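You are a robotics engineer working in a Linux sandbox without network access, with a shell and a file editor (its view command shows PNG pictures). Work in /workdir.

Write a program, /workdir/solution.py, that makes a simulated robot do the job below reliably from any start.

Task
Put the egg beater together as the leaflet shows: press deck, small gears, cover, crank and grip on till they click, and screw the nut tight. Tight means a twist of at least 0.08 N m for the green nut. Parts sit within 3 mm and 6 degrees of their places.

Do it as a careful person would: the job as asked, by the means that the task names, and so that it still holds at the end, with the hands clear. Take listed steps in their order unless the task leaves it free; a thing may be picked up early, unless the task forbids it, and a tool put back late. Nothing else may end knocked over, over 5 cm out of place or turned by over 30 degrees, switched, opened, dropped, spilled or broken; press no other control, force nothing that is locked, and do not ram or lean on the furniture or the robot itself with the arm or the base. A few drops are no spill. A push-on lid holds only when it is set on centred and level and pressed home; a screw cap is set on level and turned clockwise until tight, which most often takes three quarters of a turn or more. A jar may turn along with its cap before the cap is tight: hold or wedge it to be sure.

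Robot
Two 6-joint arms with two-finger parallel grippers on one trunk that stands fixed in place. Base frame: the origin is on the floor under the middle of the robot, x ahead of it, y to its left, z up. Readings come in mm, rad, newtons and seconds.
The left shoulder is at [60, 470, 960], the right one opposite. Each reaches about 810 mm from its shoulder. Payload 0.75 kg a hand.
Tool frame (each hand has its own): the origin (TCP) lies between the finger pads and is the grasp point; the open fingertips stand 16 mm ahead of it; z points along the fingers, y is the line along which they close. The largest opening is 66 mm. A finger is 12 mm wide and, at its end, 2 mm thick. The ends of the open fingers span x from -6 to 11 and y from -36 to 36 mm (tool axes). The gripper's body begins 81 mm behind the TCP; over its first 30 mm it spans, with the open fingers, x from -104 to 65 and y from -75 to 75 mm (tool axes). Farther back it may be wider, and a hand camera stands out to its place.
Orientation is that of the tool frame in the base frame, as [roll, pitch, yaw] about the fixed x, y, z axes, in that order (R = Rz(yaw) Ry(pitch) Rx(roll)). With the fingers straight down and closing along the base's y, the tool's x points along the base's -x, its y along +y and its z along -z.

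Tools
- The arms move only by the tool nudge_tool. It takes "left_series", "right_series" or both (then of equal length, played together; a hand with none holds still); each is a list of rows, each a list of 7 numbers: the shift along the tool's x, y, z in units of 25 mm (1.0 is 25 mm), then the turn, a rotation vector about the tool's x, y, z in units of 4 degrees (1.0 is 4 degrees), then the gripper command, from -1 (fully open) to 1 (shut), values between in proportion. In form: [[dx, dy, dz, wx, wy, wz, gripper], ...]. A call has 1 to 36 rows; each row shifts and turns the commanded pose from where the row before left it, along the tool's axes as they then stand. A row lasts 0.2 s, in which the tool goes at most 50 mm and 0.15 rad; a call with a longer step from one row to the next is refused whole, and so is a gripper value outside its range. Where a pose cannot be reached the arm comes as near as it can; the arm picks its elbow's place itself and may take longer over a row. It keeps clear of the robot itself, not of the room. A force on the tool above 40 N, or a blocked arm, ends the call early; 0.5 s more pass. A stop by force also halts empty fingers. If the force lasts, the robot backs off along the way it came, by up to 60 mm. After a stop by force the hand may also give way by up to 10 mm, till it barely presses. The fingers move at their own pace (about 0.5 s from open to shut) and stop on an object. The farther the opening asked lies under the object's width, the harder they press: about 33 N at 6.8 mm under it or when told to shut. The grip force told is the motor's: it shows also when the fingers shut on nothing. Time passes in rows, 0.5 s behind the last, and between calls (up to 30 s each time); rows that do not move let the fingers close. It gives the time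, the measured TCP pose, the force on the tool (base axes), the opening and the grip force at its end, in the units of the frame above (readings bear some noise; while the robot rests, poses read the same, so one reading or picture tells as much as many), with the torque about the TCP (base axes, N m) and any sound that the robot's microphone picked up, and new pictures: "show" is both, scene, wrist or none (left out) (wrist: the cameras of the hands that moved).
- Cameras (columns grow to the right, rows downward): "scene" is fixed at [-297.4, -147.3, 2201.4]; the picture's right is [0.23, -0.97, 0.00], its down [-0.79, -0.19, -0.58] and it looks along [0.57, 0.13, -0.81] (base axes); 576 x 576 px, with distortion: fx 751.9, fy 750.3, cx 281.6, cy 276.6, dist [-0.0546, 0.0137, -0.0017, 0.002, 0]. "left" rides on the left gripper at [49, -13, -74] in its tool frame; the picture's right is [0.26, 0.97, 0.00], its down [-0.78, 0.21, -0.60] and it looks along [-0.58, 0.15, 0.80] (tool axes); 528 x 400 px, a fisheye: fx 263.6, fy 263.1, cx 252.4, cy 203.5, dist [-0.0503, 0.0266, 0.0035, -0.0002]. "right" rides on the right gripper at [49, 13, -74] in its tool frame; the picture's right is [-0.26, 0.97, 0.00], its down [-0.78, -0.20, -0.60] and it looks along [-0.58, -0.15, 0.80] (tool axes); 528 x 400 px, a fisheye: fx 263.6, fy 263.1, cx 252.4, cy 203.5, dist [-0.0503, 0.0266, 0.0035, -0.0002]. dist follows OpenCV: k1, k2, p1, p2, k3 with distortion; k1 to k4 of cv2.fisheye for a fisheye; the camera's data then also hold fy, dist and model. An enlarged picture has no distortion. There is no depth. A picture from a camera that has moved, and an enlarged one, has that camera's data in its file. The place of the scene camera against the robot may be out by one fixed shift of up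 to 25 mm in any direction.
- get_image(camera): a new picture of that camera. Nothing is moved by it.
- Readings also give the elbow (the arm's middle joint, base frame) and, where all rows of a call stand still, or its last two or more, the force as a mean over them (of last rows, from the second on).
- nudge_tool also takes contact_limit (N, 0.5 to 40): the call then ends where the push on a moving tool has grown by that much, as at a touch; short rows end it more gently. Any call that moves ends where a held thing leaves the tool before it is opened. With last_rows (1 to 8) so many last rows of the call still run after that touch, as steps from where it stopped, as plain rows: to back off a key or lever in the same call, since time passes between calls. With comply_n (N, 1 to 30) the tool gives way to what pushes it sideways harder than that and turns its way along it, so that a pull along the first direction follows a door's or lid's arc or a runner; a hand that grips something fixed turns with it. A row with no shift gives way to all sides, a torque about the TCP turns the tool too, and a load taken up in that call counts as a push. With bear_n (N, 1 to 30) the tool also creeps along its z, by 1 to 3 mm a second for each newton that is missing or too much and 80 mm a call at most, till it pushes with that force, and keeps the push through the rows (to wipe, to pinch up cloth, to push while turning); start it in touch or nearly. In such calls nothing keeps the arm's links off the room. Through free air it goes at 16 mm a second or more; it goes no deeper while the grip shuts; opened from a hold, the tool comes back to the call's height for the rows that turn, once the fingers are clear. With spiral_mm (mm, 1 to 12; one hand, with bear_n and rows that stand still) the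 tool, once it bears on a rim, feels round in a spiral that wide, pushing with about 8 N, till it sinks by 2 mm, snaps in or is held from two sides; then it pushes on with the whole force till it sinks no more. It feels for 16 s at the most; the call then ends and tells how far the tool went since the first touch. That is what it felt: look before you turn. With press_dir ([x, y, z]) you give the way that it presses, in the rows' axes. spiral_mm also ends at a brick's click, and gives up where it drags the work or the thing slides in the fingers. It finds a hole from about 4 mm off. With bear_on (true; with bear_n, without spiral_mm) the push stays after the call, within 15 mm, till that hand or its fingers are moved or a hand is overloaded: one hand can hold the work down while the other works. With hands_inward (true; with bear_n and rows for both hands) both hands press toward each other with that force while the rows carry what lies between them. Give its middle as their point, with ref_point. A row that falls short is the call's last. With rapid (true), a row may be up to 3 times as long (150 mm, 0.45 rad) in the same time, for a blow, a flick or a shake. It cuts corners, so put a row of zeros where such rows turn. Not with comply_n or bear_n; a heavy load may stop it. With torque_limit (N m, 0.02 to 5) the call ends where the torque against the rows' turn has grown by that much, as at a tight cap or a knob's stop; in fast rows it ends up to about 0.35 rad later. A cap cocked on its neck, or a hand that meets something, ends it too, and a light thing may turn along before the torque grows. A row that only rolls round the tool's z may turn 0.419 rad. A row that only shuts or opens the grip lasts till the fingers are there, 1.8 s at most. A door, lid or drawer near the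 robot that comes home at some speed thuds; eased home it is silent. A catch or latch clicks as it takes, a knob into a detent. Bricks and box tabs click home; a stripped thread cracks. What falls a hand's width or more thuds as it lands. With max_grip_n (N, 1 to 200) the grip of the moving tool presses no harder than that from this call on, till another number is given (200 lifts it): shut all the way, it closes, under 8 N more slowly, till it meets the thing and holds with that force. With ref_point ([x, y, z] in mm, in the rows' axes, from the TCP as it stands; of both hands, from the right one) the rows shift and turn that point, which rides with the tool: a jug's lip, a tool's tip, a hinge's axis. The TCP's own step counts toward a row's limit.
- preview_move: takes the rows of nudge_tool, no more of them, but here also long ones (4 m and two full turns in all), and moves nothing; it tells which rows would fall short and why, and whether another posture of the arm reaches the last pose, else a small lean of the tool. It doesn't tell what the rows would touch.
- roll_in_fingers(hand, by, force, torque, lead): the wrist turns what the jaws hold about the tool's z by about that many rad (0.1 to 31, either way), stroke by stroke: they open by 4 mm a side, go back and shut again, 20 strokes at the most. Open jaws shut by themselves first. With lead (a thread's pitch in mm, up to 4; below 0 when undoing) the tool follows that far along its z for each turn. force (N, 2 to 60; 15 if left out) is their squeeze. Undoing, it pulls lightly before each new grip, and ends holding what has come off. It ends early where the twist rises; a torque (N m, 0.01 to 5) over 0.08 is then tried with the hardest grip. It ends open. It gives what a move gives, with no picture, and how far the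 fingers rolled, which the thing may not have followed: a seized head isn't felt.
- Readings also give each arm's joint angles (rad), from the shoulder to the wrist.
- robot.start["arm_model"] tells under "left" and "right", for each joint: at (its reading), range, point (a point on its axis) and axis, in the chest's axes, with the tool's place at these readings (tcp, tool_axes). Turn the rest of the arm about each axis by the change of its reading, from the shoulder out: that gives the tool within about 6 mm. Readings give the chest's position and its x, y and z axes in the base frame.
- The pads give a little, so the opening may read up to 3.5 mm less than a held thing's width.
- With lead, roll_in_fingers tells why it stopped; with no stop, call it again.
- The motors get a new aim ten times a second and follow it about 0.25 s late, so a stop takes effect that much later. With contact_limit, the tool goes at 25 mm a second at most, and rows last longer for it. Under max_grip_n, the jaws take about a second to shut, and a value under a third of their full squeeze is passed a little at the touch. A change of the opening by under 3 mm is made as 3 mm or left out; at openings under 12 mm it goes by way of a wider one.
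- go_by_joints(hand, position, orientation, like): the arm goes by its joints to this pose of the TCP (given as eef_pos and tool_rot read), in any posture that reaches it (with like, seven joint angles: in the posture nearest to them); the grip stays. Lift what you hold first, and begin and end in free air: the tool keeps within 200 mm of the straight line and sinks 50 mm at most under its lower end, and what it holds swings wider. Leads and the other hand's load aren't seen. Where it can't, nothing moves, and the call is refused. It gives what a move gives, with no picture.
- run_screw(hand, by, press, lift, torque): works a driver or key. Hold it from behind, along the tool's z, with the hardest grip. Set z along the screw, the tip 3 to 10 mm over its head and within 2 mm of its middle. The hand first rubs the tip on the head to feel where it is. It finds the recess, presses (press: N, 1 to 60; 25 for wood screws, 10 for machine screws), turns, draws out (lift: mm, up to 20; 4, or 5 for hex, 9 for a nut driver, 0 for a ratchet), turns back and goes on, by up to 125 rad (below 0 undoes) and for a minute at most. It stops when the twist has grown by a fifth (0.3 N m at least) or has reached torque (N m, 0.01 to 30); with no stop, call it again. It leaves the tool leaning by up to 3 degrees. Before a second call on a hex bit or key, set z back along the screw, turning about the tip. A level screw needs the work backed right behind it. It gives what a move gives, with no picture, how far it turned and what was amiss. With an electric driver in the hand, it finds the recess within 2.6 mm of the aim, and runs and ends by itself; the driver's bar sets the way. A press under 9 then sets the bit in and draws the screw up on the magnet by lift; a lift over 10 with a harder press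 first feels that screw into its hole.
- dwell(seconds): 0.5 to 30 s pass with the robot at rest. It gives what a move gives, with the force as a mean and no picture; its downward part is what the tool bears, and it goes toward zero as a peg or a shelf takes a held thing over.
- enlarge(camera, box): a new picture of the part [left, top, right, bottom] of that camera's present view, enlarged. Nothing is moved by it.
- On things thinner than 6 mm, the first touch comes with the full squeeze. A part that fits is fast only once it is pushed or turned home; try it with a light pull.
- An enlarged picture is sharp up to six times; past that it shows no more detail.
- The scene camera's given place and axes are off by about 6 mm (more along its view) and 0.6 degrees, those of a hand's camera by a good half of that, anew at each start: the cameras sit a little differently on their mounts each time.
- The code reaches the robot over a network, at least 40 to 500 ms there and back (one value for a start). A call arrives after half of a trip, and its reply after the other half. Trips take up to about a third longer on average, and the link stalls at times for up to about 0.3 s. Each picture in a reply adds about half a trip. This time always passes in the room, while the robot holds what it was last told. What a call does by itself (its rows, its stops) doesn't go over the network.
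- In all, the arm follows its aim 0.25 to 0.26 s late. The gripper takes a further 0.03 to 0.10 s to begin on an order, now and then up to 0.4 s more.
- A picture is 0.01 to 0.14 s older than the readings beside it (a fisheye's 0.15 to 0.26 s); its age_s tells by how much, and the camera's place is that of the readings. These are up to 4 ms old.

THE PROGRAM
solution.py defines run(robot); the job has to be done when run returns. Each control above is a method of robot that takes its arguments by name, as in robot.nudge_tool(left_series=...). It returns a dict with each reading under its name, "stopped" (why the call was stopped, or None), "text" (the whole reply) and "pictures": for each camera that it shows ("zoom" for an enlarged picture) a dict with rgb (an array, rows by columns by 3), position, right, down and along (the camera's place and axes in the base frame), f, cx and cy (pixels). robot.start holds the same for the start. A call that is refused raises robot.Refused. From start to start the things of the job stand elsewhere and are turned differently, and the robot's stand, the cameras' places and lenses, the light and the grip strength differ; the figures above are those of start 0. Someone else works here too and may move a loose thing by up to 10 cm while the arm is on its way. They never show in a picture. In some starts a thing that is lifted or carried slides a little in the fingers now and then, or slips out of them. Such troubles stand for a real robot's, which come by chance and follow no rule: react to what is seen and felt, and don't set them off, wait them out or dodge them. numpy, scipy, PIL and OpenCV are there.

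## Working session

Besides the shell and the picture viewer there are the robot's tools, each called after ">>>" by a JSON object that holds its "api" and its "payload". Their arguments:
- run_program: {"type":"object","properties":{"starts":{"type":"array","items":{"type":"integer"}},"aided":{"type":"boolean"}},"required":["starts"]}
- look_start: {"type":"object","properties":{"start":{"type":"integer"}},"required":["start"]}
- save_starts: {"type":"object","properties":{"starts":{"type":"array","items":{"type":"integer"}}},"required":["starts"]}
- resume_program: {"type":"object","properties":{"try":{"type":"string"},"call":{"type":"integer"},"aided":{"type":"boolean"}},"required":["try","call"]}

Start 0 reads:
clock: 0.0
left_eef_pos: [304.3, 181.3, 1140.6]
left_tool_rot: [3.133, -0.007, 3.14]
left_wrist_force: [0.3, 0.0, 0.1]
left_wrist_torque: [0.02, 0.05, -0.02]
left_grip_width: 66.0
left_grasp_force: 0.0
left_joint angles: [0.867, 0.117, 0.0, 1.152, 0.002, 1.885, 0.866]
left_elbow: [120.9, 397.9, 1250.8]
right_eef_pos: [264.5, -644.5, 1136.9]
right_tool_rot: [3.124, -0.019, 3.14]
right_wrist_force: [0.2, -1.1, 0.6]
right_wrist_torque: [-0.03, 0.0, -0.01]
right_grip_width: 66.0
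right_grasp_force: 0.0
right_joint angles: [-0.707, -0.253, 0.0, 1.585, 0.0, 1.836, -0.707]
right_elbow: [46.8, -458.9, 1265.1]
chest position: [0.0, -0.1, 960.2]
chest axes: [[1.0, 0.0, 0.0], [0.0, 1.0, 0.0], [0.0, 0.0, 1.0]]
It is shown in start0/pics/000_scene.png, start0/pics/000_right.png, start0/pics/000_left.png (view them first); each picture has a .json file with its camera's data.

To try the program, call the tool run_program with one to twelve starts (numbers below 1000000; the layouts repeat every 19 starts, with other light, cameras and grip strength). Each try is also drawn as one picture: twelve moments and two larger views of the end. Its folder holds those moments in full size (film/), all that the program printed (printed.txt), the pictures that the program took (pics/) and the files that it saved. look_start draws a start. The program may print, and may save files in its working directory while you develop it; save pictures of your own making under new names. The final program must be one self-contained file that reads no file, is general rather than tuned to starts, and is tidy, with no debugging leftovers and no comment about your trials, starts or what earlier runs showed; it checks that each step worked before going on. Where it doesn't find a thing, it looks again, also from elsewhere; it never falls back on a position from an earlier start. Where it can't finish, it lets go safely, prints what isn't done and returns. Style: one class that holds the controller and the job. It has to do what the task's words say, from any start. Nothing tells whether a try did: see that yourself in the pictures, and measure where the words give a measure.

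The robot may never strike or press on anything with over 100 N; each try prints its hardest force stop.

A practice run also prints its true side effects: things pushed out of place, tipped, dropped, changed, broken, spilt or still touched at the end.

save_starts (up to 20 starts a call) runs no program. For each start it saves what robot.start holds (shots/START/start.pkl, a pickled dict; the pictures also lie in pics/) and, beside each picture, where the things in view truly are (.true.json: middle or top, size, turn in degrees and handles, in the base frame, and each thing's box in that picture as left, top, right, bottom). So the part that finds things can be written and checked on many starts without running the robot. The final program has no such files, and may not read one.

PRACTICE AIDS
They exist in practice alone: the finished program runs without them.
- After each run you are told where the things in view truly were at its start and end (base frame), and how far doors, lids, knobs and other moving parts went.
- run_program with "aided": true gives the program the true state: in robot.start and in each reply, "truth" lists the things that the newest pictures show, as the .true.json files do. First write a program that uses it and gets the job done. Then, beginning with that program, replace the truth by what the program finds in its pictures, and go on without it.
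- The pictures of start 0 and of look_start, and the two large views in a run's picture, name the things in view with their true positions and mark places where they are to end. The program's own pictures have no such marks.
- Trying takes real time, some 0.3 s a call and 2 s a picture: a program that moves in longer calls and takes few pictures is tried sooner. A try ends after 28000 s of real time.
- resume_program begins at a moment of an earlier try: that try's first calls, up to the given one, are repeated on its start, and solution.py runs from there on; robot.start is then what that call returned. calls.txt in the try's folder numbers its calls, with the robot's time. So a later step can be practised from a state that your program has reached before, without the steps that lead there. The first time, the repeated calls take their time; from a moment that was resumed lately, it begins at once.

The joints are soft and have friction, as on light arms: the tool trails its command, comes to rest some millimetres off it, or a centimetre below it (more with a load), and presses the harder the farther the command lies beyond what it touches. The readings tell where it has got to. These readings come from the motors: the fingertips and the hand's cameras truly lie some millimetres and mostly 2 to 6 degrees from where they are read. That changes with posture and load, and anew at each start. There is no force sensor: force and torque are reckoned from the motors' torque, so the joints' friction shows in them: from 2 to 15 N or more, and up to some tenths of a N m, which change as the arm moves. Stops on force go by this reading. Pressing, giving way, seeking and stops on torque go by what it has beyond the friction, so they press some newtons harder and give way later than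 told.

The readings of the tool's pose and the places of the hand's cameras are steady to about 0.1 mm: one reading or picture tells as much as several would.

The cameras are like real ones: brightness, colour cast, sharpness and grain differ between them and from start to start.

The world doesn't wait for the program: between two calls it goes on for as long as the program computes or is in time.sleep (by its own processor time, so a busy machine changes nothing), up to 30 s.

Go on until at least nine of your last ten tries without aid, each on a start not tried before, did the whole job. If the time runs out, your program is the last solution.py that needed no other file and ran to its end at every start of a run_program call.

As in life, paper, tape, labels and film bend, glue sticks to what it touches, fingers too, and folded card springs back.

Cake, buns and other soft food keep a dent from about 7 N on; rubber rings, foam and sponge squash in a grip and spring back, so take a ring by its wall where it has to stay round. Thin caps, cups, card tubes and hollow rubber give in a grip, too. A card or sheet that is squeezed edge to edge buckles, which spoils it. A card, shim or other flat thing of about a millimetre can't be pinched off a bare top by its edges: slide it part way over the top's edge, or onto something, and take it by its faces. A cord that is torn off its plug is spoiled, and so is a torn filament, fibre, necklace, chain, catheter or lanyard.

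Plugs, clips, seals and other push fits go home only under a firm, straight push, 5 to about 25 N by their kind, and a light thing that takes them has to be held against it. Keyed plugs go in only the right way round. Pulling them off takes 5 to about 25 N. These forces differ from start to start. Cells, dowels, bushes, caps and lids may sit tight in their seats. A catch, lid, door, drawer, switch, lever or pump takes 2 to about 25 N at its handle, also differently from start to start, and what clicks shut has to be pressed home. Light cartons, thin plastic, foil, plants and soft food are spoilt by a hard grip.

```bash
cd /workdir; ls -laR . | head -50; cat start0/pics/*.json; nproc; free -g; python3 -c "import numpy, scipy, cv2, PIL; print(numpy.__version__, scipy.__version__, cv2.__version__, PIL.__version__)"; python3 --version
```

```text
.:
total 16
drwxr-xr-x  4 agent agent 4096 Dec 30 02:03 .
drwxr-xr-x 22 root  root  4096 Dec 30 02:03 ..
drwxr-xr-x  2 agent agent 4096 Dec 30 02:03 pics
drwxr-xr-x  3 agent agent 4096 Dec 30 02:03 start0

./pics:
total 8
drwxr-xr-x 2 agent agent 4096 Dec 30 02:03 .
drwxr-xr-x 4 agent agent 4096 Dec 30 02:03 ..

./start0:
total 12
drwxr-xr-x 3 agent agent 4096 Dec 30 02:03 .
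drwxr-xr-x 4 agent agent 4096 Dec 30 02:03 ..
drwxr-xr-x 2 agent agent 4096 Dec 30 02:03 pics

./start0/pics:
total 1168
drwxr-xr-x 2 agent agent   4096 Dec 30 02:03 .
drwxr-xr-x 3 agent agent   4096 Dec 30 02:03 ..
-rw-r--r-- 1 agent agent    272 Jan  1  1970 000_left.json
-rw-r--r-- 1 agent agent 340686 Jan  1  1970 000_left.png
-rw-r--r-- 1 agent agent    275 Jan  1  1970 000_right.json
-rw-r--r-- 1 agent agent 283617 Jan  1  1970 000_right.png
-rw-r--r-- 1 agent agent    273 Jan  1  1970 000_scene.json
-rw-r--r-- 1 agent agent 540808 Jan  1  1970 000_scene.png
{"position": [255.1, 169.0, 1214.7], "right": [-0.2545, 0.967, 0.0097], "down": [0.7805, 0.1994, 0.5926], "along": [0.5711, 0.1585, -0.8054], "f": 263.6, "cx": 252.4, "cy": 203.5, "fy": 263.1, "dist": [-0.0503, 0.0266, 0.0035, -0.0002], "model": "fisheye", "age_s": 0.237}{"position": [217.9, -634.0, 1211.6], "right": [0.2575, 0.9662, 0.0112], "down": [0.7863, -0.2163, 0.5787], "along": [0.5615, -0.1401, -0.8155], "f": 263.6, "cx": 252.4, "cy": 203.5, "fy": 263.1, "dist": [-0.0503, 0.0266, 0.0035, -0.0002], "model": "fisheye", "age_s": 0.165}{"position": [-297.4, -147.3, 2201.4], "right": [0.229, -0.9734, 0.0], "down": [-0.7909, -0.186, -0.583], "along": [0.5675, 0.1335, -0.8125], "f": 751.9, "cx": 281.6, "cy": 276.6, "fy": 750.3, "dist": [-0.0546, 0.0137, -0.0017, 0.002, 0], "model": "radial", "age_s": 0.104}2
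               total        used        free      shared  buff/cache   available
Mem:               3           0           3           0           0           3
Swap:              0           0           0
2.3.5 1.16.1 4.12.0 12.3.0
Python 3.13.15
```

View /workdir/start0/pics/000_scene.png

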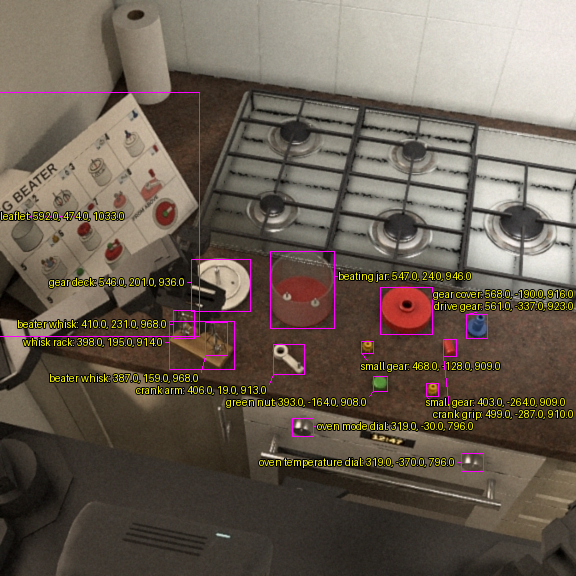

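View /workdir/start0/pics/000_right.png

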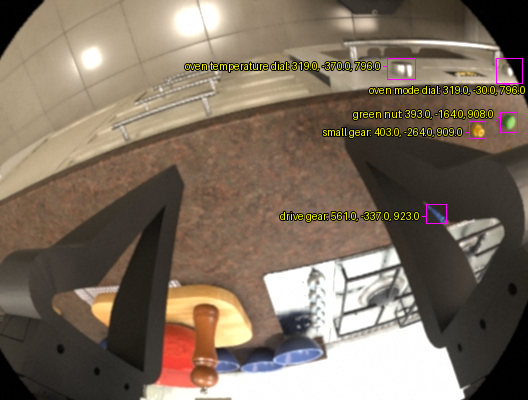

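View /workdir/start0/pics/000_left.png

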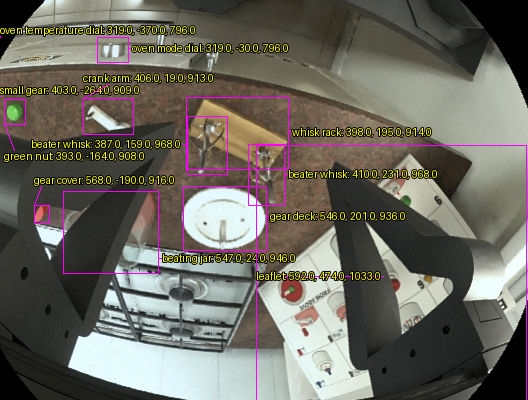

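```bash
cd /workdir; cat > solution.py <<'EOF'
import numpy as np, pickle
from PIL import Image
def run(robot):
    s = robot.start
    print({k:v for k,v in s.items() if k not in ('pictures',)})
    for i,b in enumerate([[0,90,210,300],[0,150,100,250],[50,110,150,210],[100,100,200,200],[0,210,100,310],[60,190,160,290],[110,160,210,260],[165,245,265,345],[150,290,250,390],[255,240,355,340],[260,310,360,410],[345,320,445,420],[370,270,470,370],[410,300,510,400]]):
        r = robot.enlarge(camera='scene', box=b)
        p = r['pictures']['zoom']
        if i==0: print({k:v for k,v in r.items() if k not in ('pictures','truth')}); print({k:v for k,v in p.items() if k!='rgb'}, p['rgb'].shape)
        Image.fromarray(p['rgb']).save(f'z{i}.png')
EOF
```

```text
(no output)
```

>>> {"api": "run_program", "payload": {"starts": [0], "aided": true}}

```text
start 0: the program ran to its end; ended at 9 s after 14 calls; force stops 0; side effects: none; picture: runs/001_start0/film.png
truly, at the start (base frame, mm): beating jar middle [547.0, 24.0, 946.0], turned 88.0 degrees; beater whisk middle [410.0, 231.0, 968.0], turned -108.0 degrees; beater whisk middle [387.0, 159.0, 968.0], turned -108.0 degrees; drive gear middle [561.0, -337.0, 923.0], turned -117.0 degrees; gear deck middle [546.0, 201.0, 936.0], turned -73.0 degrees; small gear middle [403.0, -264.0, 909.0], turned 11.0 degrees; small gear middle [468.0, -128.0, 909.0], turned -37.0 degrees; gear cover middle [568.0, -190.0, 916.0], turned -111.0 degrees; crank arm middle [406.0, 19.0, 913.0], turned -123.0 degrees; crank grip middle [499.0, -287.0, 910.0], turned -55.0 degrees; green nut middle [393.0, -164.0, 908.0], turned -50.0 degrees; whisk rack middle [398.0, 195.0, 914.0], turned -108.0 degrees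; oven mode dial middle [319.0, -30.0, 796.0], turned to 0.0 degrees (shut 0.0, open 270.0); leaflet middle [592.0, 474.0, 1033.0], turned -22.0 degrees; oven temperature dial middle [319.0, -370.0, 796.0], turned to 0.0 degrees (shut 0.0, open 260.0)
truly, at the end (base frame, mm): beating jar middle [547.0, 24.0, 946.0], turned 88.0 degrees; beater whisk middle [410.0, 231.0, 968.0], turned -108.0 degrees; beater whisk middle [387.0, 159.0, 968.0], turned -108.0 degrees; drive gear middle [561.0, -337.0, 923.0], turned -117.0 degrees; gear deck middle [546.0, 201.0, 936.0], turned -73.0 degrees; small gear middle [403.0, -264.0, 909.0], turned 11.0 degrees; small gear middle [468.0, -128.0, 909.0], turned -37.0 degrees; gear cover middle [568.0, -190.0, 916.0], turned -111.0 degrees; crank arm middle [406.0, 19.0, 913.0], turned -123.0 degrees; crank grip middle [499.0, -287.0, 910.0], turned -55.0 degrees; green nut middle [393.0, -164.0, 908.0], turned -50.0 degrees; whisk rack middle [398.0, 195.0, 914.0], turned -108.0 degrees; oven mode dial middle [319.0, -30.0, 796.0], turned to 0.0 degrees (shut 0.0, open 270.0); leaflet middle [592.0, 474.0, 1033.0], turned -22.0 degrees; oven temperature dial middle [319.0, -370.0, 796.0], turned to 0.0 degrees (shut 0.0, open 260.0)
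truly, parts that move: oven mode dial turns from 0 (shut) to 270 (open) degrees: 0 at the start, 0 to 0 on the way, 0 at the end; oven temperature dial turns from 0 (shut) to 260 (open) degrees: 0 at the start, 0 to 0 on the way, 0 at the end
, 'foot_top_z': [900.0, 928.0]}, {'name': 'oven mode dial', 'centre': [319.0, -30.0, 796.0], 'handles': [[316.0, -30.0, 796.0]], 'moves': 'turns', 'axis': [1.0, 0.0, 0.0], 'pivot': [330.0, -30.0, 796.0], 'now': 0.0, 'shut_open': [0.0, 270.0]}, {'name': 'leaflet', 'centre': [592.0, 474.0, 1033.0], 'size': [420.0, 193.0, 265.0], 'yaw': -22.0, 'tilt': 0, 'foot_top_z': [900.0, 1165.0]}, {'name': 'oven temperature dial', 'centre': [319.0, -370.0, 796.0], 'handles': [[316.0, -370.0, 796.0]], 'moves': 'turns', 'axis': [1.0, 0.0, 0.0], 'pivot': [330.0, -370.0, 796.0], 'now': 0.0, 'shut_open': [0.0, 260.0]}], 'arm_model': {'left': {'at': [0.86778, 0.11659, 0.0, 1.15209, 0.00105, 1.88478, 0.86586], 'range': [[-3.05433, 3.05433], [-1.81514, 1.22173], [0.0, 0.0], [0.03491, 3.10669], [-3.05433, 3.05433], [-1.8326, 2.19911], [-3.05433, 3.05433]], 'point': [[60.0, 470.0, -48.0], [60.0, 470.0, 0.0], [60.0, 470.0, 0.0], [120.8, 398.3, 291.0], [244.2, 252.6, 350.5], [306.0, 179.7, 380.3], [305.1, 180.6, 275.5]], 'axis': [[0.0, 0.0, -1.0], [0.7629, 0.6465, 0.0], [0.0, 0.0, 0.0], [0.7629, 0.6465, 0.0], [-0.6172, 0.7284, -0.2975], [0.7631, 0.6463, -0.001], [0.0084, -0.0084, 0.9999]], 'slides': [False, False, False, False, False, False, False], 'tcp': [304.4, 181.4, 180.6], 'tool_axes': [[-1.0, 0.0015, 0.0076], [0.0016, 1.0, 0.0084], [-0.0076, 0.0084, -0.9999]]}, 'right': {'at': [-0.70686, -0.25307, 0.0, 1.58389, 0.00035, 1.83626, -0.70633], 'range': [[-3.05433, 3.05433], [-1.81514, 1.22173], [0.0, 0.0], [0.03491, 3.10669], [-3.05433, 3.05433], [-1.8326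, 2.19911], [-3.05433, 3.05433]], 'point': [[60.0, -470.0, -48.1], [60.0, -470.0, 0.0], [60.0, -470.0, 0.0], [46.7, -458.7, 305.4], [194.5, -584.9, 352.9], [268.3, -647.9, 376.6], [266.3, -646.2, 271.9]], 'axis': [[0.0, 0.0, 1.0], [0.6495, 0.7604, 0.0], [0.0, 0.0, 0.0], [0.6495, 0.7604, 0.0], [0.7386, -0.6309, 0.2376], [0.6494, 0.7604, 0.0003], [-0.0193, 0.0169, -0.9997]], 'slides': [False, False, False, False, False, False, False], 'tcp': [264.5, -644.6, 176.9], 'tool_axes': [[-0.9998, 0.0011, 0.0186], [0.0015, 0.9999, 0.0169], [-0.0185, 0.0169, -0.9997]]}}}
{'stopped': None, 'text': '2.70 times; it has an f, cx and cy of its own', '2.70 times; it has an f, cx and cy of its own': ''}
{'position': array([-297.4, -147.3, 2201.4]), 'right': array([ 0.229 , -0.9734,  0.    ]), 'down': array([-0.7909, -0.186 , -0.583 ]), 'along': array([ 0.5675,  0.1335, -0.8125]), 'f': 2028.9, 'cx': 769.4, 'cy': 510.5, 'age_s': 0.095} (576, 576, 3)
```

>>> {"api": "save_starts", "payload": {"starts": [0,1,2,3,4,5,6,7,8,9,10,11,12,13,14,15,16,17,18]}}

```text
shots/0: start.pkl, pics/000_scene.true.json, pics/000_right.true.json, pics/000_left.true.json
shots/1: start.pkl, pics/000_scene.true.json, pics/000_right.true.json, pics/000_left.true.json
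shots/2: start.pkl, pics/000_scene.true.json, pics/000_right.true.json, pics/000_left.true.json
shots/3: start.pkl, pics/000_scene.true.json, pics/000_right.true.json, pics/000_left.true.json
shots/4: start.pkl, pics/000_scene.true.json, pics/000_right.true.json, pics/000_left.true.json
shots/5: start.pkl, pics/000_scene.true.json, pics/000_right.true.json, pics/000_left.true.json
shots/6: start.pkl, pics/000_scene.true.json, pics/000_right.true.json, pics/000_left.true.json
shots/7: start.pkl, pics/000_scene.true.json, pics/000_right.true.json, pics/000_left.true.json
shots/8: start.pkl, pics/000_scene.true.json, pics/000_right.true.json, pics/000_left.true.json
shots/9: start.pkl, pics/000_scene.true.json, pics/000_right.true.json, pics/000_left.true.json
shots/10: start.pkl, pics/000_scene.true.json, pics/000_right.true.json, pics/000_left.true.json
shots/11: start.pkl, pics/000_scene.true.json, pics/000_right.true.json, pics/000_left.true.json
shots/12: start.pkl, pics/000_scene.true.json, pics/000_right.true.json, pics/000_left.true.json
shots/13: start.pkl, pics/000_scene.true.json, pics/000_right.true.json, pics/000_left.true.json
shots/14: start.pkl, pics/000_scene.true.json, pics/000_right.true.json, pics/000_left.true.json
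shots/15: start.pkl, pics/000_scene.true.json, pics/000_right.true.json, pics/000_left.true.json
shots/16: start.pkl, pics/000_scene.true.json, pics/000_right.true.json, pics/000_left.true.json
shots/17: start.pkl, pics/000_scene.true.json, pics/000_right.true.json, pics/000_left.true.json
shots/18: start.pkl, pics/000_scene.true.json, pics/000_right.true.json, pics/000_left.true.json
```

```bash
cd /workdir; ls -R runs | head -80; cat runs/001_start0/printed.txt | head -c 6000; cat runs/001_start0/calls.txt; ls; cat shots/0/pics/000_scene.true.json
```

```text
runs:
001_start0

runs/001_start0:
calls.txt
film
film.png
pics
printed.txt
solution.py
z0.png
z1.png
z10.png
z11.png
z12.png
z13.png
z2.png
z3.png
z4.png
z5.png
z6.png
z7.png
z8.png
z9.png

runs/001_start0/film:
00_0s.png
01_0s.png
02_0s.png
03_6s.png
04_6s.png
05_6s.png
06_6s.png
07_6s.png
08_6s.png
09_9s.png
10_9s.png
11_9s.png

runs/001_start0/pics:
000_left.json
000_left.png
000_right.json
000_right.png
000_scene.json
000_scene.png
001_zoom.json
001_zoom.png
002_zoom.json
002_zoom.png
003_zoom.json
003_zoom.png
004_zoom.json
004_zoom.png
005_zoom.json
005_zoom.png
006_zoom.json
006_zoom.png
007_zoom.json
007_zoom.png
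008_zoom.json
008_zoom.png
009_zoom.json
009_zoom.png
011_zoom.json
011_zoom.png
012_zoom.json
012_zoom.png
013_zoom.json
013_zoom.png
014_zoom.json
014_zoom.png
015_zoom.json
015_zoom.png
{'stopped': None, 'text': 'clock: 0.0\nleft_eef_pos: [304.3, 181.3, 1140.6]\nleft_tool_rot: [3.133, -0.007, 3.14]\nleft_wrist_force: [0.3, 0.0, 0.1]\nleft_wrist_torque: [0.02, 0.05, -0.02]\nleft_grip_width: 66.0\nleft_grasp_force: 0.0\nleft_joint angles: [0.867, 0.117, 0.0, 1.152, 0.002, 1.885, 0.866]\nleft_elbow: [120.9, 397.9, 1250.8]\nright_eef_pos: [264.5, -644.5, 1136.9]\nright_tool_rot: [3.124, -0.019, 3.14]\nright_wrist_force: [0.2, -1.1, 0.6]\nright_wrist_torque: [-0.03, 0.0, -0.01]\nright_grip_width: 66.0\nright_grasp_force: 0.0\nright_joint angles: [-0.707, -0.253, 0.0, 1.585, 0.0, 1.836, -0.707]\nright_elbow: [46.8, -458.9, 1265.1]\nchest position: [0.0, -0.1, 960.2]\nchest axes: [[1.0, 0.0, 0.0], [0.0, 1.0, 0.0], [0.0, 0.0, 1.0]]', 'clock': 0.0, 'left_eef_pos': [304.3, 181.3, 1140.6], 'left_tool_rot': [3.133, -0.007, 3.14], 'left_wrist_force': [0.3, 0.0, 0.1], 'left_wrist_torque': [0.02, 0.05, -0.02], 'left_grip_width': 66.0, 'left_grasp_force': 0.0, 'left_joint angles': [0.867, 0.117, 0.0, 1.152, 0.002, 1.885, 0.866], 'left_elbow': [120.9, 397.9, 1250.8], 'right_eef_pos': [264.5, -644.5, 1136.9], 'right_tool_rot': [3.124, -0.019, 3.14], 'right_wrist_force': [0.2, -1.1, 0.6], 'right_wrist_torque': [-0.03, 0.0, -0.01], 'right_grip_width': 66.0, 'right_grasp_force': 0.0, 'right_joint angles': [-0.707, -0.253, 0.0, 1.585, 0.0, 1.836, -0.707], 'right_elbow': [46.8, -458.9, 1265.1], 'chest position': [0.0, -0.1, 960.2], 'chest axes': [[1.0, 0.0, 0.0], [0.0, 1.0, 0.0], [0.0, 0.0, 1.0]], 'truth': [{'name': 'beating jar', 'centre': [547.0, 24.0, 946.0], 'size': [128.0, 128.0, 92.0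], 'yaw': 88.0, 'tilt': 0, 'foot_top_z': [900.0, 992.0]}, {'name': 'beater whisk', 'centre': [410.0, 231.0, 968.0], 'size': [49.0, 45.0, 108.0], 'yaw': -108.0, 'tilt': 0, 'foot_top_z': [914.0, 1022.0]}, {'name': 'beater whisk', 'centre': [387.0, 159.0, 968.0], 'size': [49.0, 45.0, 108.0], 'yaw': -108.0, 'tilt': 0, 'foot_top_z': [914.0, 1022.0]}, {'name': 'drive gear', 'centre': [561.0, -337.0, 923.0], 'size': [39.0, 39.0, 46.0], 'yaw': -117.0, 'tilt': 0, 'foot_top_z': [900.0, 946.0]}, {'name': 'gear deck', 'centre': [546.0, 201.0, 936.0], 'size': [132.0, 132.0, 72.0], 'yaw': -73.0, 'tilt': 0, 'foot_top_z': [900.0, 971.0]}, {'name': 'small gear', 'centre': [403.0, -264.0, 909.0], 'size': [19.0, 19.0, 18.0], 'yaw': 11.0, 'tilt': 0, 'foot_top_z': [900.0, 918.0]}, {'name': 'small gear', 'centre': [468.0, -128.0, 909.0], 'size': [19.0, 19.0, 18.0], 'yaw': -37.0, 'tilt': 0, 'foot_top_z': [900.0, 918.0]}, {'name': 'gear cover', 'centre': [568.0, -190.0, 916.0], 'size': [102.0, 102.0, 33.0], 'yaw': -111.0, 'tilt': 0, 'foot_top_z': [900.0, 933.0]}, {'name': 'crank arm', 'centre': [406.0, 19.0, 913.0], 'size': [74.0, 28.0, 27.0], 'yaw': -123.0, 'tilt': 0, 'foot_top_z': [900.0, 927.0]}, {'name': 'crank grip', 'centre': [499.0, -287.0, 910.0], 'size': [21.0, 21.0, 30.0], 'yaw': -55.0, 'tilt': 87, 'foot_top_z': [896.0, 923.0]}, {'name': 'green nut', 'centre': [393.0, -164.0, 908.0], 'size': [26.0, 26.0, 16.0], 'yaw': -50.0, 'tilt': 0, 'foot_top_z': [900.0, 916.0]}, {'name': 'whisk rack', 'centre': [398.0, 195.0, 914.0], 'size': [120.0, 52.0, 28.0], 'yaw': -108.0, 'tilt': 0, 'foot_top_z': [900.0, 928.0]}, {'name': 'oven mode dial', 'centre': [319.0, -30.0, 796.0], 'handles': [[316.0, -30.0, 796.0]], 'moves': 'turns', 'axis': [1.0, 0.0, 0.0], 'pivot': [330.0, -30.0, 796.0], 'now': 0.0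, 'shut_open': [0.0, 270.0]}, {'name': 'leaflet', 'centre': [592.0, 474.0, 1033.0], 'size': [420.0, 193.0, 265.0], 'yaw': -22.0, 'tilt': 0, 'foot_top_z': [900.0, 1165.0]}, {'name': 'oven temperature dial', 'centre': [319.0, -370.0, 796.0], 'handles': [[316.0, -370.0, 796.0]], 'moves': 'turns', 'axis': [1.0, 0.0, 0.0], 'pivot': [330.0, -370.0, 796.0], 'now': 0.0, 'shut_open': [0.0, 260.0]}], 'arm_model': {'left': {'at': [0.86778, 0.11659, 0.0, 1.15209, 0.00105, 1.88478, 0.86586], 'range': [[-3.05433, 3.05433], [-1.81514, 1.22173], [0.0, 0.0], [0.03491, 3.10669], [-3.05433, 3.05433], [-1.8326, 2.19911], [-3.05433, 3.05433]], 'point': [[60.0, 470.0, -48.0], [60.0, 470.0, 0.0], [60.0, 470.0, 0.0], [120.8, 398.3, 291.0], [244.2, 252.6, 350.5], [306.0, 179.7, 380.3], [305.1, 180.6, 275.5]], 'axis': [[0.0, 0.0, -1.0], [0.7629, 0.6465, 0.0], [0.0, 0.0, 0.0], [0.7629, 0.6465, 0.0], [-0.6172, 0.7284, -0.2975], [0.7631, 0.6463, -0.001], [0.0084, -0.0084, 0.9999]], 'slides': [False, False, False, False, False, False, False], 'tcp': [304.4, 181.4, 180.6], 'tool_axes': [[-1.0, 0.0015, 0.0076], [0.0016, 1.0, 0.0084], [-0.0076, 0.0084, -0.9999]]}, 'right': {'at': [-0.70686, -0.25307, 0.0, 1.58389, 0.00035, 1.83626, -0.70633], 'range': [[-3.05433, 3.05433], [-1.81514, 1.22173], [0.0, 0.0], [0.03491, 3.10669], [-3.05433, 3.05433], [-1.8326, 2.19911], [-3.05433, 3.05433]], 'point': [[60.0, -470.0, -48.1], [60.0, -470.0, 0.0], [60.0, -470.0, 0.0], [46.7, -458.7, 305.4], [194.5, -584.9, 352.9], [268.3, -647.9, 376.6], [266.3, -646.2, 271.9]], 'axis': [[0.0, 0.0, 1.0], [0.6495, 0.7604, 0.0], [0.0, 0.0, 0.0], [0.6495, 0.7604, 0.0], [0.7386, -0.6309, 0.2376], [0.6494, 0.7604, 0.0003], [-0.0193, 0.0169, -0.9997]], 'slides': [False, False, False, False, False, False, False], 'tcp': [264.5, -644.6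, 176.9], 'tool_axes': [[-0.9998, 0.0011, 0.0186], [0.0015, 0.9999, 0.0169], [-0.0185, 0.0169, -0.9997]]}}}
{'stopped': None, 'text': '2.70 times; it has an f, cx and cy of its own', '2.70 times; it has an f, cx and cy of its own': ''}
{'position': array([-297.4, -147.3, 2201.4]), 'right': array([ 0.229 , -0.9734,  0.    ]), 'down': array([-0.7909, -0.186 , -0.583 ]), 'along': array([ 0.5675,  0.1335, -0.8125]), 'f': 2028.9, 'cx': 769.4, 'cy': 510.5, 'age_s': 0.095} (576, 576, 3)
1 0.2 s enlarge
2 0.8 s enlarge
3 1.5 s enlarge
4 2.1 s enlarge
5 2.8 s enlarge
6 3.5 s enlarge
7 4.2 s enlarge
8 4.8 s enlarge
9 5.6 s enlarge
10 6.2 s enlarge
11 6.9 s enlarge
12 7.6 s enlarge
13 8.2 s enlarge
14 8.9 s enlarge
pics
runs
shots
solution.py
start0
{"time_s": 0.0, "things": [{"name": "beating jar", "centre": [547.0, 24.0, 946.0], "size": [128.0, 128.0, 92.0], "yaw": 88.0, "tilt": 0, "foot_top_z": [900.0, 992.0], "box": [270, 251, 334, 328]}, {"name": "beater whisk", "centre": [410.0, 231.0, 968.0], "size": [49.0, 45.0, 108.0], "yaw": -108.0, "tilt": 0, "foot_top_z": [914.0, 1022.0], "box": [173, 310, 194, 338]}, {"name": "beater whisk", "centre": [387.0, 159.0, 968.0], "size": [49.0, 45.0, 108.0], "yaw": -108.0, "tilt": 0, "foot_top_z": [914.0, 1022.0], "box": [205, 322, 227, 355]}, {"name": "drive gear", "centre": [561.0, -337.0, 923.0], "size": [39.0, 39.0, 46.0], "yaw": -117.0, "tilt": 0, "foot_top_z": [900.0, 946.0], "box": [466, 314, 487, 338]}, {"name": "gear deck", "centre": [546.0, 201.0, 936.0], "size": [132.0, 132.0, 72.0], "yaw": -73.0, "tilt": 0, "foot_top_z": [900.0, 971.0], "box": [191, 259, 250, 311]}, {"name": "small gear", "centre": [403.0, -264.0, 909.0], "size": [19.0, 19.0, 18.0], "yaw": 11.0, "tilt": 0, "foot_top_z": [900.0, 918.0], "box": [426, 383, 438, 396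]}, {"name": "small gear", "centre": [468.0, -128.0, 909.0], "size": [19.0, 19.0, 18.0], "yaw": -37.0, "tilt": 0, "foot_top_z": [900.0, 918.0], "box": [361, 341, 373, 353]}, {"name": "gear cover", "centre": [568.0, -190.0, 916.0], "size": [102.0, 102.0, 33.0], "yaw": -111.0, "tilt": 0, "foot_top_z": [900.0, 933.0], "box": [380, 287, 432, 334]}, {"name": "crank arm", "centre": [406.0, 19.0, 913.0], "size": [74.0, 28.0, 27.0], "yaw": -123.0, "tilt": 0, "foot_top_z": [900.0, 927.0], "box": [273, 344, 304, 374]}, {"name": "crank grip", "centre": [499.0, -287.0, 910.0], "size": [21.0, 21.0, 30.0], "yaw": -55.0, "tilt": 87, "foot_top_z": [896.0, 923.0], "box": [443, 339, 456, 356]}, {"name": "green nut", "centre": [393.0, -164.0, 908.0], "size": [26.0, 26.0, 16.0], "yaw": -50.0, "tilt": 0, "foot_top_z": [900.0, 916.0], "box": [373, 376, 387, 391]}, {"name": "whisk rack", "centre": [398.0, 195.0, 914.0], "size": [120.0, 52.0, 28.0], "yaw": -108.0, "tilt": 0, "foot_top_z": [900.0, 928.0], "box": [169, 321, 234, 369]}, {"name": "oven mode dial", "centre": [319.0, -30.0, 796.0], "handles": [[316.0, -30.0, 796.0]], "moves": "turns", "axis": [1.0, 0.0, 0.0], "pivot": [330.0, -30.0, 796.0], "now": 0.0, "shut_open": [0.0, 270.0], "box": [292, 418, 313, 436]}, {"name": "leaflet", "centre": [592.0, 474.0, 1033.0], "size": [420.0, 193.0, 265.0], "yaw": -22.0, "tilt": 0, "foot_top_z": [900.0, 1165.0], "box": [-23, 92, 199, 336]}, {"name": "oven temperature dial", "centre": [319.0, -370.0, 796.0], "handles": [[316.0, -370.0, 796.0]], "moves": "turns", "axis": [1.0, 0.0, 0.0], "pivot": [330.0, -370.0, 796.0], "now": 0.0, "shut_open": [0.0, 260.0], "box": [461, 453, 483, 471]}]}
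```

```bash
cd /workdir; mkdir -p tools v; cat > tools/mont.py <<'EOF'
import sys
from PIL import Image
def mont(files, out, cols=3, size=None):
    ims=[Image.open(f).convert('RGB') if isinstance(f,str) else Image.fromarray(f) for f in files]
    if size: ims=[im.resize((size,int(im.height*size/im.width)),Image.LANCZOS) for im in ims]
    w=max(i.width for i in ims); h=max(i.height for i in ims)
    rows=(len(ims)+cols-1)//cols
    M=Image.new('RGB',(w*cols,h*rows))
    for k,im in enumerate(ims): M.paste(im,((k%cols)*w,(k//cols)*h))
    M.save(out)
if __name__=='__main__':
    out=sys.argv[1]; cols=int(sys.argv[2]); size=int(sys.argv[3]) or None
    mont(sys.argv[4:],out,cols,size)
EOF
R=runs/001_start0; python3 tools/mont.py v/a.png 3 0 $R/z{1,2,3,4,5,6}.png;  python3 tools/mont.py v/b.png 3 0 $R/z{7,8,9,10,11,13}.png; python3 tools/mont.py v/c.png 5 380 shots/{0..18}/pics/000_scene.png
```

```text
(no output)
```

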